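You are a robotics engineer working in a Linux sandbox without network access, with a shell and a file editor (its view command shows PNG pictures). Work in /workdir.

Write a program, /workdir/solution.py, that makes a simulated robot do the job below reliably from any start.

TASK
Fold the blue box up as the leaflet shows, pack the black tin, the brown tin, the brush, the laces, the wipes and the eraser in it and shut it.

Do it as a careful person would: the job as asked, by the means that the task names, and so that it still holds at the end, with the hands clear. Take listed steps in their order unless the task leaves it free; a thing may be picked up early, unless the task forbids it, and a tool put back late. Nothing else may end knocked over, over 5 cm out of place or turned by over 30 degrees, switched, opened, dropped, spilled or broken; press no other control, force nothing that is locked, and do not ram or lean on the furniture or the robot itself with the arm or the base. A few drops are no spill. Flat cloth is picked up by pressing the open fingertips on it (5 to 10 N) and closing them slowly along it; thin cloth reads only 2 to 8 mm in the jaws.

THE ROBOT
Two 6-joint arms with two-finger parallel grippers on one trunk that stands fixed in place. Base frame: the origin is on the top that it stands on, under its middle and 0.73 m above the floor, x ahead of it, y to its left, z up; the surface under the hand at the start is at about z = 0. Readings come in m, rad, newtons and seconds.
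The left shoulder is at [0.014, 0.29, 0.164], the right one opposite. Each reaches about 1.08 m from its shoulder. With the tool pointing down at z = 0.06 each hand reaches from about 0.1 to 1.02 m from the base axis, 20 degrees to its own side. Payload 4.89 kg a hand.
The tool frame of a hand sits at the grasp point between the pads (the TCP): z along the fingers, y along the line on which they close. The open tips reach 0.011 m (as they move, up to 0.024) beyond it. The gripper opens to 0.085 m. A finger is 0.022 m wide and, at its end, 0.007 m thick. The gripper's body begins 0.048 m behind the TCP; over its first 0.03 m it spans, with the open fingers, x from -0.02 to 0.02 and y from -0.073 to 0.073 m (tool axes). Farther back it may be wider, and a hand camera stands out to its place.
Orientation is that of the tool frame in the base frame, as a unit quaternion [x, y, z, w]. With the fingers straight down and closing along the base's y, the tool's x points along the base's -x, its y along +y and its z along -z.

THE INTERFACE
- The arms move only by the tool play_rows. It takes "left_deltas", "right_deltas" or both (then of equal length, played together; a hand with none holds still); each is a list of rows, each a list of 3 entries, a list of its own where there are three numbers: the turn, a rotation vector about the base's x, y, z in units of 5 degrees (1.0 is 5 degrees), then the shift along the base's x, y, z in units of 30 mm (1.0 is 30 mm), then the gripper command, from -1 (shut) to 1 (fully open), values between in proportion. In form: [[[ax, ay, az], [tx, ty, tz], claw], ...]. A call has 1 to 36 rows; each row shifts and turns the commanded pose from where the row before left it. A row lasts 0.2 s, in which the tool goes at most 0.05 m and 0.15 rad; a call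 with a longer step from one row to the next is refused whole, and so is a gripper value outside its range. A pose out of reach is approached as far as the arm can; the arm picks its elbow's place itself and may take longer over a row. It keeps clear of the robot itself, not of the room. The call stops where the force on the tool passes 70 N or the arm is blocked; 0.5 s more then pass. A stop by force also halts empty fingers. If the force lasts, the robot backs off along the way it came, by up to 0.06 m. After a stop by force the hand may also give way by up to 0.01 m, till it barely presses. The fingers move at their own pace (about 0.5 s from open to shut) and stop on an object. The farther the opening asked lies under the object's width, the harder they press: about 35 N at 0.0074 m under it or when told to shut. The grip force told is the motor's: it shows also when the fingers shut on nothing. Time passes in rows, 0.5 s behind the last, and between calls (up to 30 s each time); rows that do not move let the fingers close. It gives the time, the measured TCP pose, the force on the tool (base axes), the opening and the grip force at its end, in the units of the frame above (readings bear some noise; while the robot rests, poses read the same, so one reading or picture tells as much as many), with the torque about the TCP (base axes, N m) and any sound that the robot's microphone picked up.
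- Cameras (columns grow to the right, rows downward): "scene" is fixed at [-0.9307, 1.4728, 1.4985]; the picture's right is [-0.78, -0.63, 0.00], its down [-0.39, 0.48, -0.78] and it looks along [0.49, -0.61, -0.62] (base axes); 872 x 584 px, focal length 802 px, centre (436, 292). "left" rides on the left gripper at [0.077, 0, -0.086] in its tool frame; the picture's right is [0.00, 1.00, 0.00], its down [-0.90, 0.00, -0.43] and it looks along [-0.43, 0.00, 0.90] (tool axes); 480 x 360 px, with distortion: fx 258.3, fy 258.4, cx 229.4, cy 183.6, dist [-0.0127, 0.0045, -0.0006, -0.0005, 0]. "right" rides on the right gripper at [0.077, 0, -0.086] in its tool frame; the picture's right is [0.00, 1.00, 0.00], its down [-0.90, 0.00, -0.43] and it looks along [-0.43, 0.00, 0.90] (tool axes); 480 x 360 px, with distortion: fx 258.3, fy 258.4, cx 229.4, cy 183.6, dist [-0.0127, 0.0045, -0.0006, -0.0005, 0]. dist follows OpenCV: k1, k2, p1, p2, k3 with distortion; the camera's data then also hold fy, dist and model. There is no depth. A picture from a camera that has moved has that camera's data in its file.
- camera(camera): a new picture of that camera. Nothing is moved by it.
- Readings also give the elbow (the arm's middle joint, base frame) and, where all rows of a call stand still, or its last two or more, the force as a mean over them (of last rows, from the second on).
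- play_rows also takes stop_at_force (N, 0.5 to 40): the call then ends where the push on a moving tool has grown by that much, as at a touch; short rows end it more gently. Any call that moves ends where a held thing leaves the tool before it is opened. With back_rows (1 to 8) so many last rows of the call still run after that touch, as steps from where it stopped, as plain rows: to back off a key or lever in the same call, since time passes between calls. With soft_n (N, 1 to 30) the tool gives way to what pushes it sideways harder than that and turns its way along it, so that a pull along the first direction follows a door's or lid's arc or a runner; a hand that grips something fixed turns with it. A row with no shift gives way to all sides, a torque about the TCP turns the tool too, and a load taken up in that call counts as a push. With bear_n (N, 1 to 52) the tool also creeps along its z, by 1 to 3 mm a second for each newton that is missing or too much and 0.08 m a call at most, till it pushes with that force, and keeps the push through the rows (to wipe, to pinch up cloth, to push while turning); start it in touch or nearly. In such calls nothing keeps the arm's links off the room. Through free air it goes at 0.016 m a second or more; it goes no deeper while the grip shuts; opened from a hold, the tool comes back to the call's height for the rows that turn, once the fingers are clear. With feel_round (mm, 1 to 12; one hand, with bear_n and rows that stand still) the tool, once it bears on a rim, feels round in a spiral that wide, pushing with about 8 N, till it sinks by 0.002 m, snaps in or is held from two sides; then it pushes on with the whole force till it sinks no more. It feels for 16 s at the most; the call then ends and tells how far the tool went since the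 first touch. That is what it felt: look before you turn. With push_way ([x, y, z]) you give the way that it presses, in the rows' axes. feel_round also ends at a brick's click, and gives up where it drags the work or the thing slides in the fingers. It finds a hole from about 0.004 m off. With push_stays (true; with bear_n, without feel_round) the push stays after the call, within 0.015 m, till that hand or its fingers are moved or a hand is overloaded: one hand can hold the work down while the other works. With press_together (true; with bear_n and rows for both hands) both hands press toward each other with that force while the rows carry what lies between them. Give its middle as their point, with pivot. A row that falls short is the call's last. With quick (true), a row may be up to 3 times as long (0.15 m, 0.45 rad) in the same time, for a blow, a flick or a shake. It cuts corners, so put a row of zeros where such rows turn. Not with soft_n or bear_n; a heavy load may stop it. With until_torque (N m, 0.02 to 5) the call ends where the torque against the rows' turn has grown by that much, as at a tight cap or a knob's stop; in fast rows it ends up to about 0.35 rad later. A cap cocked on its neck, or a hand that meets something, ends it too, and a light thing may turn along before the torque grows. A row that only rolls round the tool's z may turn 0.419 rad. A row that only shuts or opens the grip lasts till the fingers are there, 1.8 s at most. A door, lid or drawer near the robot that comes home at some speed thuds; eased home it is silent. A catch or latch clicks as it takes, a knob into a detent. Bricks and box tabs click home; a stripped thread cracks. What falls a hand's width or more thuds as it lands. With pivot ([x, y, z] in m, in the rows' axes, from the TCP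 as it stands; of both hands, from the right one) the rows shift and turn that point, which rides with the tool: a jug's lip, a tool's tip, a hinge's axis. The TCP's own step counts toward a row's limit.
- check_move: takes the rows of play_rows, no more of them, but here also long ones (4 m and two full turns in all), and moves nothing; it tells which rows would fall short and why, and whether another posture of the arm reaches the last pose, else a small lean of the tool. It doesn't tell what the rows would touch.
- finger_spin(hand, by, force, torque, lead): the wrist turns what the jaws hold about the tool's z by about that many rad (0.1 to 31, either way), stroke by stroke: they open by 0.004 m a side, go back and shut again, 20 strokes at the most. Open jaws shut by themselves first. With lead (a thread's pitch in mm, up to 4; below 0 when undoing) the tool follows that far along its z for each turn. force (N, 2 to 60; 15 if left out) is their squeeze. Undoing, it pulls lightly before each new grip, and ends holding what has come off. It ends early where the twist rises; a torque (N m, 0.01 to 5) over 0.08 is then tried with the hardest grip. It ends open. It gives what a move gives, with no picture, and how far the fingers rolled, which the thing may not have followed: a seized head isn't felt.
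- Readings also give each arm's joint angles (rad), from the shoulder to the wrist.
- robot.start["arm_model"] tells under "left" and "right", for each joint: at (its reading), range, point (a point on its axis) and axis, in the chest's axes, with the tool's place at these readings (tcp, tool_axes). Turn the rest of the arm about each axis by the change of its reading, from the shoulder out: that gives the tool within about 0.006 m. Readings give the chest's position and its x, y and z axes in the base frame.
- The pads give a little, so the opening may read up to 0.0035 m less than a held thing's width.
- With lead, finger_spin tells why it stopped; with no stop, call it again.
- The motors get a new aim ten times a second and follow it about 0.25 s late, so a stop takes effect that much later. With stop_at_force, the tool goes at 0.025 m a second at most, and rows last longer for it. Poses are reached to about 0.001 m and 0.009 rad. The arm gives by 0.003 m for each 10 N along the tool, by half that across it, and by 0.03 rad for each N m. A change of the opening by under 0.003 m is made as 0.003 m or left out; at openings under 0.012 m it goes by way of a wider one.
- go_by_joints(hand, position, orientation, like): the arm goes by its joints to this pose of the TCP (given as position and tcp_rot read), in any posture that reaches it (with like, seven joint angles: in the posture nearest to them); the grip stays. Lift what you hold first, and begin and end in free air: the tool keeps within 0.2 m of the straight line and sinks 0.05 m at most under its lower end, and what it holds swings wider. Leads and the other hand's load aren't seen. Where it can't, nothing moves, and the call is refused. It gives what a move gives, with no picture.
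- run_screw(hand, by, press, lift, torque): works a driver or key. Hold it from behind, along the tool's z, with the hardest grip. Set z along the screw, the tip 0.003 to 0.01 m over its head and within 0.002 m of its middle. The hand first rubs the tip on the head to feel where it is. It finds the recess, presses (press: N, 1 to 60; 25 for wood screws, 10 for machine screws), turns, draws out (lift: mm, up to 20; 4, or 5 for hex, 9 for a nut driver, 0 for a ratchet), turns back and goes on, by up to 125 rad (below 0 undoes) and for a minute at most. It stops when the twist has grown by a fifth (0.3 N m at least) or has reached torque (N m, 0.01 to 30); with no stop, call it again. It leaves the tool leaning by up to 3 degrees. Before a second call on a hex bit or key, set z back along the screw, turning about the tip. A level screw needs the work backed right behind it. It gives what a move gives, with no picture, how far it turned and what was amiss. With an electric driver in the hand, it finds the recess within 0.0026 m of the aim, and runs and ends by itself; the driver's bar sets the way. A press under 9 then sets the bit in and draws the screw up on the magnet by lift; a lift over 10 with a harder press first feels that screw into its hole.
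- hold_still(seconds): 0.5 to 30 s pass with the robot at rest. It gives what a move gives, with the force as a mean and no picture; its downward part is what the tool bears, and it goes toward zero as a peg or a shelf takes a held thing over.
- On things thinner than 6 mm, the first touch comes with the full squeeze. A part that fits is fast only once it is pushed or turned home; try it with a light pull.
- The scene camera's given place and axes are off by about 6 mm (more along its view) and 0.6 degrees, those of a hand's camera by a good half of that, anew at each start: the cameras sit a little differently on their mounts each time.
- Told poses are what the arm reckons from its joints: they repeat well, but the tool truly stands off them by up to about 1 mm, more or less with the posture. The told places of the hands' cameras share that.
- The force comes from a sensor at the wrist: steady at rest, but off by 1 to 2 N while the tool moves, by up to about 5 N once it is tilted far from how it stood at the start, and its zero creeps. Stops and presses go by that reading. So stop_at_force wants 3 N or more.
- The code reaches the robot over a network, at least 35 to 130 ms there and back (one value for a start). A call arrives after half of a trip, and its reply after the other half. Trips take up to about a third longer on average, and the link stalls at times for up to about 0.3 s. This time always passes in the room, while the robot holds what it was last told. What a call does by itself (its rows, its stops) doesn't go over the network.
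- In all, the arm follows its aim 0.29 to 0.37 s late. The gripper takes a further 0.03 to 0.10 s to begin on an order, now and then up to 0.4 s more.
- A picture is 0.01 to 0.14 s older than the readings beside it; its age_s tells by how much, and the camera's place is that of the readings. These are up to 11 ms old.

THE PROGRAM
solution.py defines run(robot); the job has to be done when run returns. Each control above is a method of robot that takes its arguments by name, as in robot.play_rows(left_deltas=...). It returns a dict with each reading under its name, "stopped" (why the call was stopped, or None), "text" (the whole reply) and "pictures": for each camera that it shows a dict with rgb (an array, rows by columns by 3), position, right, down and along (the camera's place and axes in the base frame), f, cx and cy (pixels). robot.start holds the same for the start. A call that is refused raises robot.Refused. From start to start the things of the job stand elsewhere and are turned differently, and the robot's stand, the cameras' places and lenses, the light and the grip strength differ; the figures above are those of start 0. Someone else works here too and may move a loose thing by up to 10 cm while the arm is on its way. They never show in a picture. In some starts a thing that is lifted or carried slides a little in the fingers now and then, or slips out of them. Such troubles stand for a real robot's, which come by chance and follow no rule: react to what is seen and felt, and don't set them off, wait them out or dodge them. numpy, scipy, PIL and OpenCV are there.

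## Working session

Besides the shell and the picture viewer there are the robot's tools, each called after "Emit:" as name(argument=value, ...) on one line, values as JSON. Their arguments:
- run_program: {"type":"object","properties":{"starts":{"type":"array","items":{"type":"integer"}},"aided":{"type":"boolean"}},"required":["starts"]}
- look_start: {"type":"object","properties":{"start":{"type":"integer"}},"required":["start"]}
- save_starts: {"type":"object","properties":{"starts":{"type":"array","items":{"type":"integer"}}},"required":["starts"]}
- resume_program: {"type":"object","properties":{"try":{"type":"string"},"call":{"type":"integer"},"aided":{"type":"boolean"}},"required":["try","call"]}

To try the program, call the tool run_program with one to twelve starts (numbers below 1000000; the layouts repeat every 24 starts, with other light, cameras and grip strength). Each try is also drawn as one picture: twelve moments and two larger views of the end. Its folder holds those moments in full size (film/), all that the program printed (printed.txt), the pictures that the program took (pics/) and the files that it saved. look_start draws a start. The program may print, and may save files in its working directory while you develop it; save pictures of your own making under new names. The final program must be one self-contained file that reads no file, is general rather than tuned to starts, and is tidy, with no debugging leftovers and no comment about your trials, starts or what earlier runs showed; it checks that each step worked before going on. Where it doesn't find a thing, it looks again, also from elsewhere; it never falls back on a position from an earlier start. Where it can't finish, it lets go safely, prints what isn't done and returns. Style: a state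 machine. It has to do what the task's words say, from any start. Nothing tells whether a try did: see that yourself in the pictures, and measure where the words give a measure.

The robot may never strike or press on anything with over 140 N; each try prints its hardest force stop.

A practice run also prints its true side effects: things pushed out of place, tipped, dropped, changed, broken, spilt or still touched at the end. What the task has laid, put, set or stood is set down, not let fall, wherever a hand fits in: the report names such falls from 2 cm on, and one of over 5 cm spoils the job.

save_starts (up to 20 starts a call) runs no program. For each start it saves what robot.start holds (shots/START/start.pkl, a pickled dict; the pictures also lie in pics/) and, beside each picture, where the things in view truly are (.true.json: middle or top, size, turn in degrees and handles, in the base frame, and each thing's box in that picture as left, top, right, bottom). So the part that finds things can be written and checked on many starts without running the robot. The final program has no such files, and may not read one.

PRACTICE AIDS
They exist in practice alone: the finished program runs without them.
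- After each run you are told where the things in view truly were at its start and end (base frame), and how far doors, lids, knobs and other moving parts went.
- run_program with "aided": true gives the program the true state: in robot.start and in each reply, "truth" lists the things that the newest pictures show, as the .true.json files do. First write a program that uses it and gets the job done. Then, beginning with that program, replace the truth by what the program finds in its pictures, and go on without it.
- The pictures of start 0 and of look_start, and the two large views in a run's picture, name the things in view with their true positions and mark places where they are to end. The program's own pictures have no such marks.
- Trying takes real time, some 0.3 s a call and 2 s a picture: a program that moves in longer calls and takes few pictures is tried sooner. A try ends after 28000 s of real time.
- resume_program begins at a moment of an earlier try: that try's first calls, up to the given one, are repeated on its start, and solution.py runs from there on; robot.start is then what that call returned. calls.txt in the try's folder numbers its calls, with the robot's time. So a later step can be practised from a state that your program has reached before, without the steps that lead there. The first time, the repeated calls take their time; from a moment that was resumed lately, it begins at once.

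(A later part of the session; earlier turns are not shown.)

```bash
cd /workdir && wc -l src/*.py dev/*.py && cat src/a_rig.py
```

```text
   275 src/a_rig.py
   160 src/b_things.py
   216 src/c_room.py
   675 src/d_plans.py
   441 src/e_sight.py
   248 src/f_cell.py
   147 src/g_job.py
    25 dev/b_arm_old.py
     7 dev/build.py
     3 dev/cfg.py
    25 dev/data.py
    54 dev/dbg.py
    16 dev/e1.py
    21 dev/e10.py
    26 dev/e11.py
    24 dev/e12.py
    33 dev/e13.py
    35 dev/e14.py
    21 dev/e15.py
    34 dev/e16.py
    54 dev/e17.py
     5 dev/e18.py
    11 dev/e19.py
    25 dev/e2.py
    17 dev/e20.py
    18 dev/e21.py
    13 dev/e22.py
    12 dev/e23.py
     5 dev/e24.py
    18 dev/e25.py
    19 dev/e26.py
    19 dev/e27.py
    20 dev/e28.py
    13 dev/e29.py
    20 dev/e3.py
    24 dev/e30.py
    19 dev/e31.py
    15 dev/e32.py
    26 dev/e33.py
    29 dev/e34.py
    13 dev/e35.py
    17 dev/e36.py
    20 dev/e37.py
    13 dev/e38.py
    15 dev/e39.py
    19 dev/e4.py
    44 dev/e40.py
    27 dev/e41.py
    31 dev/e42.py
    14 dev/e43.py
    33 dev/e44.py
    26 dev/e45.py
    22 dev/e5.py
    24 dev/e6.py
    24 dev/e7.py
    32 dev/e8.py
    16 dev/e9.py
     7 dev/ed.py
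    84 dev/f1.py
    23 dev/fake.py
    29 dev/layouts.py
    71 dev/lib.py
    35 dev/lib2.py
   108 dev/log.py
    27 dev/logs.py
    15 dev/mont.py
    20 dev/ortho.py
    40 dev/pack.py
     9 dev/resume.py
    24 dev/s1.py
    30 dev/s2.py
    34 dev/sim.py
     5 dev/x1.py
    42 dev/x2.py
    19 dev/x3.py
    15 dev/x4.py
    21 dev/x5.py
    38 dev/x6.py
  3954 total
import copy
import itertools
import math
import re
from collections import Counter
from contextlib import suppress
from dataclasses import astuple, dataclass, field, replace
from enum import Enum
from functools import cached_property, partial

import cv2
import numpy as np
from scipy.spatial.transform import Rotation

UP = np.array([0.0, 0.0, 1.0])
DOWN = np.diag([-1.0, 1.0, -1.0])
OPEN = 0.085
FINGER_HALF = 0.011


class Trouble(Exception):
    """A step did not work out."""


class Bump(Trouble):
    """A hand met something."""


class NoWay(Trouble):
    """A hand finds no free way to a pose."""


class Slip(Trouble):
    """A held thing left the fingers."""


def turn(degrees):
    """Rotation about the vertical."""
    c, s = arc(1.0, degrees)
    return np.array([[c, -s, 0.0], [s, c, 0.0], [0.0, 0.0, 1.0]])


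def rotation(vector):
    """Rotation by a rotation vector in degrees."""
    return cv2.Rodrigues(np.radians(np.array(vector, float)))[0]


def arc(radius, degrees):
    return radius * math.cos(math.radians(degrees)), radius * math.sin(math.radians(degrees))


def heading(degrees):
    """Level unit vector."""
    return np.array([*arc(1.0, degrees), 0.0])


def wrap(degrees, period=360.0):
    return (degrees + period / 2) % period - period / 2


def tip_length(width):
    """How far the fingertips reach beyond the TCP at an opening."""
    return float(np.interp(width, [0, 0.02, 0.03, 0.04, 0.05, 0.06, 0.07, 0.078, 0.085],
                           [0.0239, 0.0241, 0.0236, 0.0226, 0.0211, 0.019, 0.0163, 0.0137, 0.011]))


@dataclass(frozen=True)
class Pose:
    """A hand's pose, given by a point at its fingertips.

    yaw turns the hand about the vertical (0: camera toward -x), lean tips its body toward a level
    direction (a vector as long as the angle, in degrees), and offset tells where the point lies
    from the middle of the fingertips, along the tool's x and y.
    """
    point: tuple
    yaw: float = 0.0
    lean: tuple = (0.0, 0.0, 0.0)
    width: float = 0.0
    offset: tuple = (0.0, 0.0)

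    @cached_property
    def axes(self):
        return rotation((-self.lean[1], self.lean[0], 0.0)) @ turn(self.yaw) @ DOWN

    @cached_property
    def lever(self):
        return np.array([*self.offset, tip_length(self.width)])

    @cached_property
    def tcp(self):
        return np.array(self.point) - self.axes @ self.lever

    def but(self, **changes):
        return replace(self, **changes)

    def at_height(self, z):
        return self.but(point=(self.point[0], self.point[1], z))

    def shifted(self, by):
        return self.but(point=np.array(self.point) + by)

    def backed(self, distance):
        return self.shifted(-distance * self.axes[:, 2])

    def opened(self, width):
        return self.like(self.but(width=width))

    def like(self, other):
        """The same tool pose, told by the opening and the point of another."""
        return self.but(point=self.tcp + self.axes @ other.lever, width=other.width, offset=other.offset)

    def toward(self, other, part):
        def mix(a, b):
            return np.array(a, float) * (1 - part) + np.array(b, float) * part
        return other.but(point=mix(self.point, other.point), yaw=float(mix(self.yaw, other.yaw)),
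                         lean=mix(self.lean, other.lean))


class Rig:
    """The two arms, in a frame mirrored so that hand A is on the +y side, where the box's lid lies."""

    def __init__(self, robot):
        self.robot = robot
        self.reply, self.sounds = robot.start, ""
        self.set_sides(False)

    def set_sides(self, mirrored):
        self.mirrored = mirrored
        self.mirror = np.diag([1.0, -1.0 if mirrored else 1.0, 1.0])
        self.side = dict(zip("AB", ("right", "left") if mirrored else ("left", "right")))
        self.aim = {}
        for hand in "AB":
            self.aim[hand] = Pose((0, 0, 0), width=min(OPEN, self.opening(hand)))
            self.sync(hand)

    def note(self, reply):
        self.reply = reply
        self.sounds += reply.get("heard") or ""

    def read(self, hand, name):
        return np.array(self.reply[f"{self.side[hand]}_{name}"], float)

    def opening(self, hand):
        return float(self.read(hand, "grip_width"))

    def force(self, hand):
        return self.mirror @ self.read(hand, "contact_force")

    def measured(self, hand):
        """Where a hand is, told like the pose that it was last sent to."""
        axes = self.mirror @ Rotation.from_quat(self.read(hand, "tcp_rot")).as_matrix() @ self.mirror
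        back = -axes[:, 2]
        level = math.hypot(back[0], back[1])
        lean = np.array([back[0], back[1], 0.0]) * math.degrees(math.atan2(level, back[2])) / max(level, 1e-9)
        flat = Pose((0, 0, 0), 0.0, lean).axes.T @ axes
        joints = self.read(hand, "joint angles")
        rough = math.degrees(joints[0] - joints[6]) * (1 if hand == "B" else -1)
        yaw = rough + wrap(-math.degrees(math.atan2(flat[1, 0], flat[0, 0])) - rough)
        aim = self.aim[hand]
        point = self.mirror @ self.read(hand, "position") + axes @ aim.lever
        return aim.but(point=point, yaw=yaw, lean=lean)

    def sync(self, *hands):
        """Let the next move start from where the hands are."""
        for hand in hands:
            self.aim[hand] = self.measured(hand)

    def steps(self, ways, step, swing):
        """Cut the hands' ways (lists of poses, played together) into steps of one row each."""
        now = {hand: self.aim[hand] for hand in ways}
        steps = []
        for leg in range(max(len(way) for way in ways.values())):
            goals = {hand: way[min(leg, len(way) - 1)] for hand, way in ways.items()}
            now = {hand: now[hand].like(goals[hand]) for hand in ways}
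            count = 1
            for hand, goal in goals.items():
                angle = abs(goal.yaw - now[hand].yaw) + np.linalg.norm(np.subtract(goal.lean, now[hand].lean))
                shift = np.linalg.norm(np.subtract(goal.point, now[hand].point))
                count = max(count, math.ceil(angle / swing), math.ceil(shift / step))
            steps += [{hand: now[hand].toward(goals[hand], (i + 1) / count) for hand in ways} for i in range(count)]
            now = goals
        return steps

    def rows(self, steps):
        rows = {}
        for hand in steps[0]:
            poses = [self.aim[hand]] + [step[hand] for step in steps]
            rows[f"{self.side[hand]}_deltas"] = [
                [(Rotation.from_matrix(self.mirror @ b.axes @ a.axes.T @ self.mirror).as_rotvec(True) / 5).tolist(),
                 (self.mirror @ (b.tcp - a.tcp) / 0.03).tolist(), min(1.0, 2 * b.width / OPEN - 1)]
                for a, b in zip(poses, poses[1:])]
        return rows

    def go(self, step=0.04, swing=8.0, rest=0, guard=None, carrying=False, **ways):
        """Move the hands through poses.

        step (m) and swing (degrees) are the most for one row, rest is a number of still rows at the
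        end, and guard a force at which the move ends with a Bump.
        """
        ways = {hand: [way] if isinstance(way, Pose) else list(way) for hand, way in ways.items()}
        steps = self.steps(ways, step, swing)
        steps += steps[-1:] * rest
        options = {"stop_at_force": guard} if guard else {}
        while steps:
            part, steps = steps[:36], steps[36:]
            self.note(self.robot.play_rows(**self.rows(part), **options))
            self.aim.update(part[-1])
            stopped = self.reply["stopped"]
            if not stopped and "out of reach" in self.reply["text"]:
                stopped = "a pose was out of reach"
            if stopped:
                self.sync("A", "B")
                row = re.search(r"row (\d+)", stopped)
                if "left the tool" not in stopped:
                    raise (Bump if "force" in stopped else Trouble)(stopped)
                if carrying or not row:
                    raise Slip(stopped)
                steps = part[int(row.group(1)) - 1:] + steps
                steps = self.steps({hand: [pose] for hand, pose in steps[0].items()}, step, swing) + steps[1:]

    def allows(self, hand, way):
        """Whether the robot finds every pose along a way in reach."""
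        steps = self.steps({hand: way}, 0.08, 30.0)
        steps = steps[::-math.ceil(len(steps) / 36)][::-1]
        try:
            return "fall short" not in self.robot.check_move(**self.rows(steps))["text"]
        except self.robot.Refused:
            return False

    def grip(self, hand, width, rest=2, **options):
        """Open or shut a hand where it is."""
        self.go(**{hand: self.aim[hand].opened(width)}, rest=rest, **options)

    def bear(self, hand, pose, give):
        """Press at a pose, by aiming beyond it by as much as the arm is to give."""
        self.go(**{hand: pose.shifted(-give)}, step=0.002, rest=2)

    def heard(self, sound):
        return sound in self.sounds

    def wait(self, seconds):
        self.note(self.robot.hold_still(seconds=seconds))

    def require(self, condition, complaint):
        if not condition:
            raise Trouble(complaint)


@dataclass(frozen=True)
class Place:
    """A frame on the table."""
    x: float
    y: float
    yaw: float

    def at(self, x, y, z=0.0):
        return np.array([self.x, self.y, 0.0]) + turn(self.yaw) @ (x, y, z)

    def local(self, points):
        return (np.array(points) - (self.x, self.y, 0.0)) @ turn(self.yaw)

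    def way(self, degrees):
        return heading(self.yaw + degrees)

    def frame(self, x, y, yaw=0.0):
        """A frame that is given within this one."""
        return Place(*self.at(x, y)[:2], self.yaw + yaw)

    def toward(self, other, part):
        return Place(self.x + part * (other.x - self.x), self.y + part * (other.y - self.y),
                     self.yaw + part * (other.yaw - self.yaw))

    def apart(self, other, lever=0.15):
        """How far two frames differ, a turn counted at the end of a lever."""
        return math.hypot(self.x - other.x, self.y - other.y) + lever * math.radians(abs(self.yaw - other.yaw))
```

```bash
cd /workdir && cat src/b_things.py src/c_room.py
```

```text
# ---------------------------------------------------------------------------------------------
# The things. The box's frame lies in the middle of its floor, with y toward the lid.

CARD = 0.003
FLOOR_X, FLOOR_Y = 0.1065, 0.0865
WALL = 0.0535
LID = 0.163


@dataclass(frozen=True)
class Panel:
    """A panel of the flat blank: it turns up about a hinge line, from which it lies toward out."""
    parent: str
    hinge: tuple
    out: float
    outline: tuple


def blank():
    def both(half):
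        return tuple(half) + tuple((-x, y) for x, y in half[::-1])

    panels = {
        "floor": Panel("", (0, 0), 0, both([(0.1065, -0.0865), (0.1065, 0.0865)])),
        "front wall": Panel("floor", (0, -0.0865), -90, both([(0.1065, -0.1395), (0.1065, -0.0865)])),
        "wall top": Panel("front wall", (0, -0.1395), -90, both([(0.1032, -0.148), (0.1032, -0.138)])),
        "inner wall": Panel("wall top", (0, -0.1465), -90, both([
            (0.043, -0.1972), (0.045, -0.2002), (0.074, -0.2002), (0.076, -0.1972), (0.101, -0.1972),
            (0.1032, -0.1465)])),
        "back wall": Panel("floor", (0, 0.0865), 90, both([(0.1065, 0.0865), (0.1065, 0.14)])),
        "lid": Panel("back wall", (0, 0.14), 90, both([(0.1016, 0.14), (0.1016, 0.303)])),
        "flap": Panel("lid", (0, 0.303), 90, both([(0.0973, 0.303), (0.0858, 0.348)])),
    }
    side = [(0.1065, -0.0835), (0.1595, -0.0835), (0.1595, 0.0835), (0.1065, 0.0835)]
    ear = [(0.11, 0.0835), (0.1576, 0.0835), (0.1576, 0.124), (0.1473, 0.1429), (0.11, 0.1429)]
    wing = [(0.1016, 0.1456), (0.1186, 0.1531), (0.1328, 0.1682), (0.143, 0.186), (0.1466, 0.201),
            (0.1466, 0.2793), (0.1016, 0.2968)]
    for name, sx, out in (("far", 1, 0), ("near", -1, 180)):
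        panels[f"{name} side"] = Panel("floor", (sx * 0.1065, 0), out, tuple((sx * x, y) for x, y in side))
        panels[f"{name} wing"] = Panel("lid", (sx * 0.1016, 0.235), out, tuple((sx * x, y) for x, y in wing))
        for end, sy in (("front", -1), ("back", 1)):
            panels[f"{name} {end} ear"] = Panel(f"{name} side", (sx * 0.134, sy * 0.0835), sy * 90,
                                                tuple((sx * x, sy * y) for x, y in ear))
    return panels


PANELS = blank()


@dataclass(frozen=True)
class Carton:
    """The box: where its floor lies, and how far each panel is turned up (degrees)."""
    place: Place
    angles: dict = field(default_factory=dict)

    def angle(self, name):
        return self.angles.get(name, 0.0)

    def bent(self, angles):
        return Carton(self.place, {**self.angles, **angles})

    def moved(self, place):
        return Carton(place, self.angles)

    @cached_property
    def frames(self):
        """For each panel the rotation and the shift that take its flat coordinates into the room."""
        frames = {"floor": (turn(self.place.yaw), self.place.at(0, 0))}
        for name, panel in PANELS.items():
            if panel.parent:
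                axes, origin = frames[panel.parent]
                bend = rotation(heading(panel.out - 90) * self.angle(name))
                hinge = np.array([*panel.hinge, CARD / 2])
                frames[name] = axes @ bend, origin + axes @ (hinge - bend @ hinge)
        return frames

    def corners(self, name, z=CARD / 2):
        axes, origin = self.frames[name]
        return np.array([(*xy, z) for xy in PANELS[name].outline]) @ axes.T + origin

    def rim(self):
        """Points along the edges of all panels."""
        points = []
        for name in PANELS:
            corners = self.corners(name)
            for a, b in zip(corners, np.roll(corners, 1, axis=0)):
                points.append(np.linspace(a, b, math.ceil(np.linalg.norm(b - a) / 0.02), endpoint=False))
        return np.concatenate(points)

    def distance(self, points):
        """How far points are from the nearest panel that does not lie flat."""
        gaps = [np.full(len(points), 1.0)]
        for name, (axes, origin) in self.frames.items():
            if axes[2, 2] < 0.999 or abs(origin[2]) > 0.002:
                low, high = np.min(PANELS[name].outline, axis=0), np.max(PANELS[name].outline, axis=0)
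                gaps.append(block_distance((points - origin) @ axes, (*low, 0.0), (*high, CARD)))
        return np.min(gaps, axis=0)


@dataclass(frozen=True)
class Kind:
    """A thing to pack: its size, its colour, its place in the box and whether it is taken by its ends."""
    length: float
    width: float
    height: float
    colour: str
    slot: Place
    by_ends: bool = False

    @property
    def round(self):
        return self.length == self.width

    @cached_property
    def marks(self):
        """Points round the item (a tin: on its label's ring) in its own frame, and the outward normals there."""
        if self.round:
            normals = np.array([heading(a) for a in range(0, 360, 6)])
            return normals * 0.022, normals
        points, normals = [], []
        for side in range(4):
            out, along = (self.width, self.length) if side % 2 else (self.length, self.width)
            for t in np.linspace(0.003 - along / 2, along / 2 - 0.003, round(along / 0.003)):
                points.append(turn(90 * side) @ (out / 2, t, 0.0))
                normals.append(heading(90 * side))
        return np.array(points), np.array(normals)

    def rim(self, place):
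        """Points round the item, where it lies at a place."""
        points, normals = self.marks
        return place.at(0.0, 0.0, 0.01) + (normals * self.width / 2 if self.round else points) @ turn(place.yaw).T


KINDS = {
    "black tin": Kind(0.052, 0.052, 0.021, "metal", Place(-0.064, 0.028, 0.0)),
    "brown tin": Kind(0.052, 0.052, 0.021, "metal", Place(0.04, -0.036, 90.0)),
    "brush": Kind(0.092, 0.032, 0.023, "wood", Place(-0.04, -0.034, 0.0)),
    "laces": Kind(0.075, 0.030, 0.018, "red", Place(0.037, 0.036, 90.0)),
    "wipes": Kind(0.066, 0.044, 0.020, "green", Place(-0.008, 0.038, 90.0), by_ends=True),
    "eraser": Kind(0.052, 0.030, 0.018, "white", Place(0.075, 0.028, 90.0), by_ends=True),
}


def block_distance(points, low, high):
    beyond = np.maximum(np.array(low) - points, points - np.array(high))
    return np.linalg.norm(np.maximum(beyond, 0), axis=1) + np.minimum(beyond.max(axis=1), 0)


def post_distance(points, x, y, radius, top):
    beyond = np.stack([np.hypot(points[:, 0] - x, points[:, 1] - y) - radius, points[:, 2] - top], axis=1)
    return np.linalg.norm(np.maximum(beyond, 0), axis=1) + np.minimum(beyond.max(axis=1), 0)


def item_distance(points, kind, place):
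    if kind.round:
        return post_distance(points, place.x, place.y, kind.width / 2, kind.height)
    half = np.array([kind.length / 2, kind.width / 2, kind.height])
    return block_distance(place.local(points), -half, half)


# ---------------------------------------------------------------------------------------------
# Room to move. Hands and arms are covered with balls (rows of x, y, z, radius).

ARM_BASE = np.array([0.06, -0.42, 0.164])
TABLE_BACK = -0.025
CAMERA, CAMERA_BALL = np.array([0.077, 0.0, -0.086]), 0.023
LEAFLET_HALF, LEAFLET_DEPTH, LEAFLET_TOP, LEAFLET_LEAN = 0.21, 0.193, 0.265, 30.0
RESTS = {"A": [Pose((0.27, 0.31, 0.24), -90.0), Pose((0.36, 0.44, 0.33), -45.0)],
         "B": [Pose((0.28, -0.29, 0.2), 90.0), Pose((0.36, -0.44, 0.33), 45.0)]}


def other(hand):
    return "B" if hand == "A" else "A"


def hand_balls(pose):
    """The balls of a hand; the first four are its fingertips."""
    half = pose.width / 2
    balls = [(x, s * (half + 0.005), 0.005, 0.005) for x in (-0.007, 0.007) for s in (-1, 1)]
    for s in (-1, 1):
        balls += [(x, s * (half + 0.0065), h, 0.007) for x in (-0.005, 0.005) for h in (0.014, 0.028)]
        balls += [(0, s * (0.9 * half + 0.016), 0.054, 0.016), (0, s * (0.25 * half + 0.042), 0.088, 0.021),
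                  (0.08, s * 0.018, 0.122, CAMERA_BALL)]
    balls += [(-0.04, 0, 0.12, 0.02), (0, 0, 0.11, 0.04), (0, 0, 0.16, 0.044), (0, 0, 0.21, 0.048)]
    balls = np.array(balls)
    local = balls[:, :3] * (1, 1, -1) + (0, 0, pose.lever[2])
    return np.c_[pose.tcp + local @ pose.axes.T, balls[:, 3]]


def arm_swing(wrist):
    """The first joint's angle for a wrist point, told from arm B's base."""
    return math.degrees(math.atan2(wrist[1], wrist[0]) - math.asin(0.134 / max(math.hypot(*wrist[:2]), 0.135)))


def unwound(hand, pose):
    """The same pose, with the yaw that keeps the last joint nearest the middle of its range."""
    side = -1.0 if hand == "A" else 1.0
    swing = side * arm_swing((pose.tcp - 0.242 * pose.axes[:, 2]) * (1, side, 1) - ARM_BASE)
    return pose.but(yaw=swing + wrap(pose.yaw - swing))


def arm_balls(hand, pose):
    """The balls of an arm (the first eight are its upper arm), and how well it reaches the pose (m)."""
    flip = np.array([1.0, -1.0 if hand == "A" else 1.0, 1.0])
    axes = pose.axes * flip[:, None] * flip
    wrist = pose.tcp * flip - 0.242 * axes[:, 2] - ARM_BASE
    radius = math.hypot(wrist[0], wrist[1])
    swing = arm_swing(wrist)
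    ahead, across = heading(swing), heading(swing + 90)
    link = (axes[:, 2] @ ahead) * UP - axes[2, 2] * ahead
    knuckle = wrist - 0.0997 * link / np.linalg.norm(link)
    out, high = knuckle @ ahead, knuckle[2]
    span = math.hypot(out, high)
    raised = math.atan2(out, high) - math.acos(min(1.0, (0.425 ** 2 + span ** 2 - 0.392 ** 2) / (0.85 * span)))
    elbow = 0.425 * (math.sin(raised) * ahead + math.cos(raised) * UP)
    parts = np.linspace(0, 1, 8)[:, None]
    points = np.concatenate([0.131 * across + parts * (elbow + 0.007 * across),
                             (elbow + 0.007 * across) * (1 - parts) + (knuckle - 0.127 * across) * parts,
                             [knuckle - 0.06 * across, knuckle, (knuckle + wrist) / 2, wrist]])
    radii = [0.06] + [0.052] * 6 + [0.06, 0.058] + [0.043] * 6 + [0.05] * 5
    roll = abs(pose.yaw * flip[1] - swing)
    reach = min(span - 0.15, 0.79 - span, radius - 0.19, ARM_BASE[0] + points[7, 0] + 0.26, (178 - roll) / 400,
                (86 - swing) / 400)
    return np.c_[(ARM_BASE + points) * flip, radii], reach


def body_balls(hand, pose):
    return np.concatenate([hand_balls(pose), arm_balls(hand, pose)[0]])


def own_gap(balls, shoulder):
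    """How far a hand's and its wrist's balls stay off the room that the robot keeps free round their arm's base."""
    base = ARM_BASE * (1, -np.sign(shoulder[1]), 1)
    spare = 0.085 + 1.32 * balls[:, 3]
    return min((np.linalg.norm(balls[:, :3] - shoulder, axis=1) - spare + 0.02 * (balls[:, 3] == CAMERA_BALL)).min(),
               (post_distance(balls[:, :3], base[0], base[1], 0.0, base[2]) - spare).min())


FAR_BALLS = {hand: body_balls(hand, rests[-1]) for hand, rests in RESTS.items()}


def ball_gap(a, b):
    return float((np.linalg.norm(a[:, None, :3] - b[None, :, :3], axis=2) - a[:, None, 3] - b[None, :, 3]).min())


def robot_distance(points):
    """How far points are from the camera mast and from the arms' bases."""
    return np.min([post_distance(points, 0, 0, 0.05, 0.045), post_distance(points, 0, 0, 0.018, 2.0),
                   block_distance(points, (-0.13, -0.027, 0.09), (0.07, 0.027, 0.112)),
                   post_distance(points, ARM_BASE[0], ARM_BASE[1], 0.075, 0.23),
                   post_distance(points, ARM_BASE[0], -ARM_BASE[1], 0.075, 0.23)], axis=0)


@dataclass(frozen=True)
class Room:
    """What stands on the table, the grasp in which an item is carried, and how often the task in hand has failed.

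    The leaflet's frame lies on its foot line, with x pointing behind it.
    """
    leaflet: Place = None
    carton: Carton = None
    items: dict = field(default_factory=dict)
    load: "Grasp" = None
    retry: int = 0

    def varied(self, choices):
        """Choices in their order, or, where that has failed twice, in another one."""
        order = np.random.default_rng(self.retry).permutation(len(choices))
        return choices if self.retry < 2 else [choices[index] for index in order]

    def but(self, **changes):
        return replace(self, **changes)

    def without(self, *names):
        return self.but(items={name: place for name, place in self.items.items() if name not in names})

    def having(self, items):
        return self.but(items={**self.items, **items})

    def distance(self, points):
        """How far points are from the leaflet, the items and the box."""
        gaps = [np.full(len(points), 1.0)]
        if self.leaflet:
            u, v, z = self.leaflet.local(points).T
            face = arc(1.0, LEAFLET_LEAN)[1] * z - arc(1.0, LEAFLET_LEAN)[0] * u
            beside = np.abs(v) - LEAFLET_HALF
            front = np.max([face, -u, z - LEAFLET_TOP, u - LEAFLET_DEPTH], axis=0)
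            gaps.append(np.where((front > 0) & (beside > 0), np.hypot(front, beside), np.maximum(front, beside)))
        gaps += [item_distance(points, KINDS[name], place) for name, place in self.items.items()]
        if self.carton:
            gaps.append(self.carton.distance(points))
        return np.min(gaps, axis=0)

    def level(self, kind, place):
        """The height of what an item would lie on at a place."""
        x, y, _ = np.abs(self.carton.place.local(place.at(0, 0)))
        under = [KINDS[name].height for name, lying in self.items.items()
                 if item_distance(kind.rim(place), KINDS[name], lying).min() < -0.002]
        return CARD * (x < FLOOR_X and y < FLOOR_Y) + max(under, default=0.0)

    def gap(self, beside=None, **poses):
        """The least clearance or reach to spare (m) of hands at poses.

        A hand that is not given stands at the pose beside, or else at its farthest rest.
        """
        gaps, bodies = [], []
        for hand in "AB":
            if hand not in poses:
                bodies.append(body_balls(hand, beside) if beside else FAR_BALLS[hand])
                continue
            pose = poses[hand]
            fingers = hand_balls(pose)
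            arm, reach = arm_balls(hand, pose)
            load = [self.load.balls(pose)] if self.load and hand == "B" else []
            balls, upper = np.concatenate([fingers, arm[3:], *load]), fingers[fingers[:, 3] > 0.01]
            near = np.minimum(robot_distance(balls[:, :3]), self.distance(balls[:, :3])) - balls[:, 3]
            gaps += [reach, near.min(), (upper[:, 2] - upper[:, 3]).min(), ball_gap(fingers, arm[:8]),
                     own_gap(np.concatenate([fingers, arm[16:]]), arm[0, :3]),
                     max(pose.point[0] - TABLE_BACK, pose.point[2] * 10)]
            bodies.append(np.concatenate([fingers, arm]))
        return float(min(ball_gap(*bodies) - 0.008, *gaps))

    def least_gap(self, moments, floor=-1.0, beside=None):
        """The least gap over moments (each a dict of poses); it gives up below floor."""
        least = 1.0
        for poses in moments:
            least = min(least, self.gap(beside, **poses))
            if least < floor:
                break
        return least

    def carton_gap(self, carton):
        """Clearance of the box at a place. Card that lies flat passes under the robot's feet."""
        rim = carton.rim()
        gaps = np.r_[self.but(carton=None).distance(rim), robot_distance(rim[rim[:, 2] > 0.012])]
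        return float(gaps.min())


def best_of(choices, gap_of, enough):
    """The first choice with enough clearance, or else the one with the most; gives (choice, gap)."""
    best, most = None, -1.0
    for choice in choices:
        gap = gap_of(choice, most)
        if gap > most:
            best, most = choice, gap
        if most >= enough:
            break
    return best, most


def routes(hand, start, goal):
    """Ways from one pose to another: up, across (straight or through open room) and down."""
    low = max(start.point[2], goal.point[2])
    for z in [low] + [z for z in (0.1, 0.15, 0.22, 0.3, 0.36) if z > low + 0.01]:
        a, b = start.at_height(z), goal.at_height(z)
        yield [a, b, goal]
        yield [a, b.but(yaw=a.yaw, lean=a.lean), b, goal]
        yield [a, a.but(yaw=b.yaw, lean=b.lean), b, goal]
        for x, y in ((0.22, 0.12), (0.27, 0.24), (0.33, 0.33)):
            via = a.but(point=(x, y if hand == "A" else -y, z), lean=(0.0, 0.0, 0.0))
            yield [a, via, via.but(yaw=b.yaw), b, goal]


def sighting(hand, target, yaw, height, tilt=10.0, width=0.0):
    """A pose that holds the hand's camera at a height, with a target in the middle of its free view."""
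    pose = Pose((0, 0, 0), yaw, heading(yaw) * tilt, width)
    eye = np.array([target[0], target[1], height]) - heading(yaw) * height * math.tan(math.radians(11 - tilt))
    return unwound(hand, pose.but(point=eye - pose.axes @ (CAMERA - pose.lever)))


def sight_gap(hand, pose, target):
    """How far the line from a hand's camera to a target stays off the robot."""
    line = np.linspace(pose.tcp + pose.axes @ CAMERA, (target[0], target[1], 0.02), 16)
    return min(robot_distance(line).min(), ball_gap(np.c_[line, np.full(16, 0.017)], arm_balls(hand, pose)[0][:16]))
```

```bash
cd /workdir && sed -n 1,400p src/d_plans.py
```

```text
# ---------------------------------------------------------------------------------------------
# The hands' work on the box. Each piece is a procedure that runs on the robot or as a rehearsal.
# Creases spring back, so they are bent well beyond their angle and kept there for a while.

ENOUGH, LEAST = 0.01, 0.003
ABOVE = 0.1
SET_TIME = 8.0
GENTLE = 0.007


class Rehearsal:
    """Stands in for the robot, and notes the poses that a piece of work goes through."""

    def __init__(self):
        self.aim, self.moments = {}, []

    def go(self, step=None, rest=None, guard=None, **ways):
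        ways = {hand: [way] if isinstance(way, Pose) else list(way) for hand, way in ways.items()}
        count = max(map(len, ways.values()))
        for leg in {0, count // 2, count - 1} if count > 3 else range(count):
            self.aim = {**self.aim, **{hand: way[min(leg, len(way) - 1)] for hand, way in ways.items()}}
            self.moments.append(self.aim)
        self.aim = {**self.aim, **{hand: way[-1] for hand, way in ways.items()}}

    approach = go

    def grip(self, hand, width):
        self.go(**{hand: self.aim[hand].opened(width)})

    def bear(self, hand, pose, _):
        self.go(**{hand: pose})

    def heard(self, _):
        return True

    def measured(self, hand):
        return self.aim[hand]

    def opening(self, hand):
        return self.aim[hand].width

    def force(self, hand):
        return np.zeros(3)

    def ignore(self, *_):
        pass

    sync = wait = require = ignore


def rehearse(work, box):
    rehearsal = Rehearsal()
    work(rehearsal, box)
    return rehearsal.moments


def facing(hand, box, degrees):
    """A hand's yaw, given against the box, within the range of its last joint."""
    middle = 45 if hand == "B" else -45
    return box.yaw + middle + wrap(degrees - middle)


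def lift_off(rig, hand):
    rig.go(**{hand: rig.aim[hand].at_height(ABOVE)})


def hold_down(rig, hand, pose):
    """Press the card onto the table with both fingertips."""
    rig.go(**{hand: pose.at_height(0.015)})
    rig.sync(hand)
    rig.go(**{hand: pose.at_height(-0.009)}, step=0.006, rest=1)
    rig.require(rig.force(hand)[2] > 10, "the card is not held down")


def pinch(rig, hand, pose, shut=0.0):
    """Come down over a wall and shut the fingers on it. A hard grip would lift the front wall's tabs."""
    rig.go(**{hand: pose.backed(0.04)})
    rig.sync(hand)
    rig.go(**{hand: pose}, step=0.015)
    rig.grip(hand, shut)
    rig.require(0.001 < rig.opening(hand) - shut < 0.006, "the card is not in the fingers")


def let_go(rig, hand, width):
    rig.grip(hand, width)
    back = rig.aim[hand].backed(0.04)
    rig.go(**{hand: [back, back.at_height(max(ABOVE, back.point[2]))]})


def pusher(hand, box, hinge, outward):
    """Poses of the shut fingers, by their face toward a hinge: out from it, height and lean."""
    yaw = facing(hand, box, hinge.yaw - box.yaw + 180 * outward)
    return lambda out, height, lean=0.0: Pose(hinge.at(out, 0.0, height), yaw, hinge.way(0) * lean, 0.0,
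                                              (-FINGER_HALF if outward else FINGER_HALF, 0.0))


@dataclass(frozen=True)
class Crease:
    """How to bend a flat panel: its length, how hard (m) and how far its edge is prised up, and
    at what radius and to what angle it is then pushed."""
    panel: str
    length: float
    squeeze: float
    prised: int
    radius: float
    top: float


def prise(rig, hand, at, crease):
    """Press on the edge of a flat panel and take it up along its arc, till a finger fits under it."""
    start, radius = crease.length + 0.006, crease.length - crease.squeeze
    rig.go(**{hand: at(start, 0.007, -3)})
    rig.sync(hand)
    rig.go(**{hand: at(start, -0.0015, -3)}, step=0.002, rest=1)
    table = rig.measured(hand).point[2]
    rig.require(table < 0.0022, "the finger stands on the card")
    rig.go(**{hand: [at(start, table + 0.0006, -3), at(radius, table + 0.0006, -3)]}, step=0.003)
    way = [arc(radius, angle) for angle in range(5, crease.prised + 1, 5)]
    rig.go(**{hand: [at(out, up + table - 0.001, -3) for out, up in way]}, step=0.01)
    rig.wait(2.0)
    rig.go(**{hand: [at(start, way[-1][1] + 0.004, -3), at(start, 0.004, -3)]}, step=0.01)


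def fold_panel(rig, box, crease, hand, along, outward, depth, aside, twist, lean):
    """One hand holds the card down while the other turns a flat panel up and over."""
    panel, holder = PANELS[crease.panel], other(hand)
    hinge = box.frame(*panel.hinge, panel.out)
    at = pusher(hand, box, hinge.frame(0.0, along), outward)
    hold = Pose(hinge.at(-depth, aside, ABOVE), facing(holder, box, panel.out + twist), hinge.way(180) * lean, 0.06)
    rig.approach(**{holder: hold, hand: at(crease.length + 0.006, ABOVE, -3)})
    hold_down(rig, holder, hold)
    prise(rig, hand, at, crease)
    edge = [arc(crease.length, angle) for angle in range(20, 81, 10)]
    rig.go(**{hand: [at(out + CARD / 2, max(0.004, up - 0.014)) for out, up in edge]}, step=0.01)
    way = [at(crease.radius * c + CARD / 2 * s, crease.radius * s + CARD / 2 * (1 - c))
           for c, s in (arc(1.0, angle) for angle in np.linspace(90, crease.top, 7))]
    rig.go(**{hand: way}, step=0.01)
    rig.wait(SET_TIME)
    clear = crease.length * (0.5 if crease.top > 120 else 0.9)
    rig.go(**{hand: way[::-1] + [at(clear, crease.length - 0.012), at(clear, ABOVE)]}, step=0.02)
    lift_off(rig, holder)


def panel_folds(crease, alongs, depths):
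    return [partial(fold_panel, crease=crease, hand=hand, along=along, outward=outward, depth=depth, aside=along + off,
                    twist=twist, lean=lean)
            for twist, lean in ((0, 10), (180, 10), (0, -6)) for off in (0.0, 0.03, -0.03) for depth in depths
            for along in alongs for outward in (True, False) for hand in "AB"]


def side_folds(panel):
    return panel_folds(Crease(panel, 0.053, 0.006, 40, 0.0395, 138), (0.0, 0.03, -0.03, 0.055, -0.055, 0.068, -0.068),
                       (0.157, 0.19, 0.23, 0.13))


def wing_folds(panel, along):
    return panel_folds(Crease(panel, 0.045, 0.006, 40, 0.033, 160), (0.0, along), (0.142, 0.17))


def inner_wall_folds():
    return panel_folds(Crease("wall top", 0.0577, 0.0047, 50, 0.041, 106), (0.0, 0.025, -0.025, 0.088),
                       (0.185, 0.155, 0.13, 0.11))


def flap_folds():
    return panel_folds(Crease("flap", 0.045, 0.006, 40, 0.033, 104), (-0.03, -0.055, 0.0), (0.128, 0.15))


def side_pinch(hand, box, sx, y, lean=0.0, flip=0):
    """The open hand over a side wall."""
    return Pose(box.at(sx * (FLOOR_X + 0.004), y, 0.03), facing(hand, box, (90 if hand == "B" else -90) + flip),
                box.way(0) * 8 * sx + box.way(90) * lean, 0.04)


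def front_pinch(hand, box, x, flip=0):
    """The open hand over the finished front wall."""
    return Pose(box.at(x, -0.083, 0.035), facing(hand, box, flip), width=0.03)


def inner_pinch(hand, box, x, flip=0):
    """The open hand over the inner wall, while the front wall still lies flat."""
    return Pose(box.at(x, -0.146, 0.029), facing(hand, box, flip), width=0.075)


def fold_ear(rig, box, sx, sy, lean, away):
    """One hand keeps the side wall upright while the other turns its ear in."""
    hand = "A" if sy > 0 else "B"
    holder = other(hand)

    def at(angle, gap=0.0):
        c, s = arc(1.0, angle)
        off = CARD / 2 + gap + 0.013 * abs(c) + FINGER_HALF * abs(s)
        return Pose(box.at(sx * (0.111 - 0.036 * s + off * c), sy * (0.0835 + 0.036 * c + off * s), 0.028),
                    box.yaw - 90 * sy, box.way(90) * sy * lean * max(0.0, angle - 60) / 90)

    hold = side_pinch(holder, box, sx, -sy * 0.055, -sy * away)
    rig.approach(**{holder: hold.backed(0.07), hand: at(0, 0.012).at_height(ABOVE)})
    pinch(rig, holder, hold)
    rig.go(**{hand: at(0, 0.012)})
    rig.sync(hand)
    rig.go(**{hand: [at(a) for a in np.linspace(0, 152, 12)]}, step=0.012)
    rig.wait(SET_TIME)
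    rig.go(**{hand: [at(a) for a in np.linspace(152, 75, 5)] + [at(75).at_height(ABOVE)]}, step=0.02)
    let_go(rig, holder, hold.width)


def ear_folds(sx, sy):
    return [partial(fold_ear, sx=sx, sy=sy, lean=lean, away=away) for lean, away in ((12, 0), (0, 12), (12, 12), (20, 6))]


def floor_hold(box, x, lean):
    return Pose(box.at(x, 0.048, ABOVE), box.yaw - 90, box.way(90) * lean, 0.03)


def raise_front_wall(rig, box, x, lean):
    """Take the inner wall and lead it along the front wall's arc."""
    def at(angle, z, width=0.0):
        out, up = arc(0.0595, angle)
        return Pose(box.at(x, -FLOOR_Y - out, z + up), box.yaw, width=width)

    hold = floor_hold(box, x, lean)
    rig.approach(A=hold, B=at(0, ABOVE, 0.075))
    hold_down(rig, "A", hold)
    pinch(rig, "B", at(0, 0.029, 0.075))
    rig.go(B=[at(a, 0.017) for a in range(10, 91, 10)], step=0.01)
    rig.wait(SET_TIME)
    rig.grip("B", 0.075)
    rig.go(B=rig.aim["B"].at_height(0.14))
    lift_off(rig, "A")


def lock_front_wall(rig, box, x, lean):
    """Roll the inner wall over the ears, squeeze it to the front wall and press its tabs home."""
    def inner(y, z):
        return Pose(box.at(-0.02, y, z), box.yaw, width=0.03, offset=(0.0, 0.015))

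    def outer(width):
        return Pose(box.at(-0.02, max(-0.0895, -0.083 - width / 2), 0.017 + width / 2), box.yaw, width=width,
                    offset=(0.0, -width / 2))

    def on_top(y, z):
        return Pose(box.at(0.075, y, z), box.yaw - 180, box.way(0) * 20)

    def ease(pose):
        """The creases yield slowly: go on only when they have followed."""
        rig.go(B=pose, step=0.002, rest=2)
        for _ in range(5):
            if rig.force("B")[2] > 12 or rig.opening("B") > pose.width + 0.004:
                rig.wait(1.5)

    def press(y, depth, seconds):
        rig.go(A=on_top(y, 0.066), rest=1)
        rig.sync("A")
        rig.bear("A", on_top(y, 0.057), depth * (UP + 0.17 * box.way(0)))
        rig.wait(seconds)
        rig.go(A=on_top(y, 0.066), step=0.01)

    hold = floor_hold(box, x, lean)
    rig.approach(A=hold, B=inner(-0.165, 0.14))
    hold_down(rig, "A", hold)
    rig.go(B=inner(-0.165, 0.085))
    rig.sync("B")
    rig.go(B=[inner(-0.1, 0.088), inner(-0.075, 0.088), inner(-0.064, 0.078), inner(-0.061, 0.066)], step=0.008)
    for z in (0.058, 0.051, 0.044, 0.038, 0.032):
        ease(inner(-0.061, z))
    for width in (0.026, 0.022, 0.018, 0.014, GENTLE):
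        ease(outer(width))
    rig.require(rig.opening("B") < 0.012, "the inner wall is not against the front wall")
    lift_off(rig, "A")
    rig.go(A=[Pose(box.at(0.1, 0.06, ABOVE), box.yaw - 180), on_top(-0.08, ABOVE)])
    for y in (-0.08, -0.078, -0.082):
        press(y, 0.016, 2.0)
        if rig.heard("click"):
            break
        rig.grip("B", 0.0)
        rig.grip("B", GENTLE)
    press(-0.0775, 0.019, SET_TIME)
    lift_off(rig, "A")
    rig.require(rig.heard("click"), "the tabs have not clicked home")
    let_go(rig, "B", 0.03)


def front_works(work):
    return [partial(work, x=x, lean=lean) for x in (0.0, 0.025, -0.025) for lean in (14, 22)]


def shut_lid(rig, box, tilt):
    """Raise the back wall by the flap, push the lid over, tuck the flap in and press the lid down."""
    def flap(angle, width=0.0):
        lean = min(angle, 40)
        return Pose(box.at(0.0, FLOOR_Y + arc(0.2175, angle)[0] - arc(0.025, lean)[1],
                           CARD / 2 + arc(0.2175, angle)[1] + arc(0.025, lean)[0]), box.yaw, box.way(-90) * lean, width)

    def behind(y, z):
        return Pose(box.at(0.0, y, z), box.yaw, box.way(0) * tilt, offset=(0.0, -0.013))

    def on_lid(angle, along, width=0.0):
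        c, s = arc(1.0, angle)
        return Pose(box.at(0.0, FLOOR_Y - along * s + 0.002 * c, 0.0545 + along * c + 0.002 * s), box.yaw,
                    box.way(90) * np.interp(angle, [0, 10, 70], [0, 20, 33]), width,
                    (0.0, -width / 2 - np.interp(angle, [0, 20, 55], [0.013, 0.009, 0.0])))

    def tucker(y, z):
        return Pose(box.at(0.0, y, z), box.yaw + 90, box.way(-90) * 6 + box.way(0) * tilt, 0.0, (-FINGER_HALF, 0.0))

    hold = front_pinch("B", box, 0.04)
    rig.approach(B=hold.at_height(ABOVE), A=flap(0, 0.07).at_height(ABOVE))
    pinch(rig, "B", hold, GENTLE)
    pinch(rig, "A", flap(0, 0.07))
    rig.go(A=[flap(a) for a in range(5, 76, 5)], step=0.02)
    rig.wait(3.0)
    rig.go(A=[flap(a) for a in range(70, 44, -5)], step=0.02)
    rig.grip("A", 0.07)
    rig.go(A=[rig.aim["A"].backed(0.04), behind(0.24, 0.22), behind(0.325, 0.18), behind(0.325, 0.075)])
    rig.go(A=[behind(FLOOR_Y + arc(0.2165, a)[0] + 0.002, arc(0.2165, a)[1] - 0.014) for a in range(25, 91, 5)], step=0.02)
    rig.go(A=[on_lid(a, 0.148) for a in range(5, 31, 5)], step=0.02)
    rig.grip("B", hold.width)
    rig.go(B=[hold.at_height(0.07), tucker(-0.125, 0.085)])
    rig.go(A=[on_lid(a, 0.148) for a in range(35, 71, 5)], step=0.02)
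    rig.go(A=[on_lid(71, 0.148 - width / 2, width) for width in (0.015, 0.03, 0.045, 0.06, 0.075)]
           + [on_lid(73, 0.068, 0.075)], step=0.01, rest=1)
    rig.go(B=[tucker(-0.105, 0.07), tucker(-0.09, 0.066), tucker(-0.078, 0.061), tucker(-0.073, 0.06)], step=0.005, rest=2)
    rig.go(A=rig.aim["A"].shifted(-0.014 * UP), B=tucker(-0.078, 0.06), step=0.002, rest=2)
    rig.go(B=[tucker(-0.1, 0.07), tucker(-0.11, 0.11)], step=0.01)
    rig.go(B=[tucker(-0.044, 0.11), tucker(-0.044, 0.085)])
    rig.go(B=tucker(-0.044, 0.056), step=0.004, rest=2)
    rig.wait(5.0)
    rig.go(A=rig.aim["A"].backed(0.08), B=tucker(-0.044, 0.13))


def drag_box(rig, box, goal, hand, hold, shut):
    """Take the box by a wall and slide it to a place."""
    start = hold(hand, box)
    rig.approach(**{hand: start.backed(0.07)})
    pinch(rig, hand, start, shut)
    rig.go(**{hand: [hold(hand, box.toward(goal, part)).opened(shut) for part in np.linspace(0.125, 1, 8)]},
           step=0.015, rest=1)
    let_go(rig, hand, start.width)


def drags(carton, goal):
    """The ways to slide the box, by the walls that stand."""
    holds = []
    if carton.angle("wall top") > 60:
        holds += [(partial(front_pinch, x=x), GENTLE) for x in (0.0, 0.04, -0.04)]
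    for sx, side in ((1, "far side"), (-1, "near side")):
        if carton.angle(side) > 60:
            holds += [(partial(side_pinch, sx=sx, y=y), 0.0) for y in (0.0, 0.045, -0.045)]
    if carton.angle("inner wall") > 35 and carton.angle("front wall") < 15:
        holds += [(partial(inner_pinch, x=x), 0.0) for x in (0.0, 0.04, 0.085, -0.04)]
    return [partial(drag_box, goal=goal, hand=hand, hold=partial(hold, flip=flip), shut=shut)
            for hold, shut in holds for flip in (0, 180) for hand in "BA"]


# ---------------------------------------------------------------------------------------------
# Carrying the items.

HOVER = 0.075
PARK = Place(0.37, -0.4, 0.0)


@dataclass(frozen=True)
class Grasp:
    """A way for hand B to hold an item: turned against it, and leaning about the closing axis."""
    kind: Kind
    twist: float
    lean: float = 0.0
    play: float = 0.024

    @property
    def span(self):
        return self.kind.width if self.kind.round or self.twist % 180 == 0 else self.kind.length

    def pose(self, place, rise=0.0):
        """The hand, shut on the item."""
        ahead, aside = arc(1.0, self.lean)
        z = max(self.kind.height - 0.004 - 0.008 * ahead, 0.003 + FINGER_HALF * abs(aside)) + rise
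        way = place.way(self.twist)
        return unwound("B", Pose(place.at(0, 0, z) - 0.008 * aside * way, place.yaw + self.twist, way * self.lean, self.span))

    def around(self, place):
        """The hand, open round the item."""
        return self.pose(place).opened(min(OPEN, self.span + self.play))

    def balls(self, pose):
        """The balls of the item, in the hand at a pose."""
        frame = Place(pose.point[0], pose.point[1], pose.yaw - self.twist)
        x, y = self.kind.length / 2 - 0.011, self.kind.width / 2 - 0.011
        return np.array([(*frame.at(i * x, j * y, pose.point[2]), 0.012) for i in (-1, 0, 1) for j in (-1, 1)])

    def taking_gap(self, room, place, floor=-1.0):
        pose = self.around(place)
        poses = [pose, pose.backed(0.035), pose.backed(HOVER), pose.shifted(UP * 0.045)]
        return room.least_gap([{"B": p} for p in poses], floor)

    def setting_gap(self, room, place, rise, floor=-1.0):
        pose = self.pose(place, rise).opened(self.span + 0.006)
        poses = [pose, pose.shifted(UP * 0.03), pose.shifted(UP * HOVER)]
```

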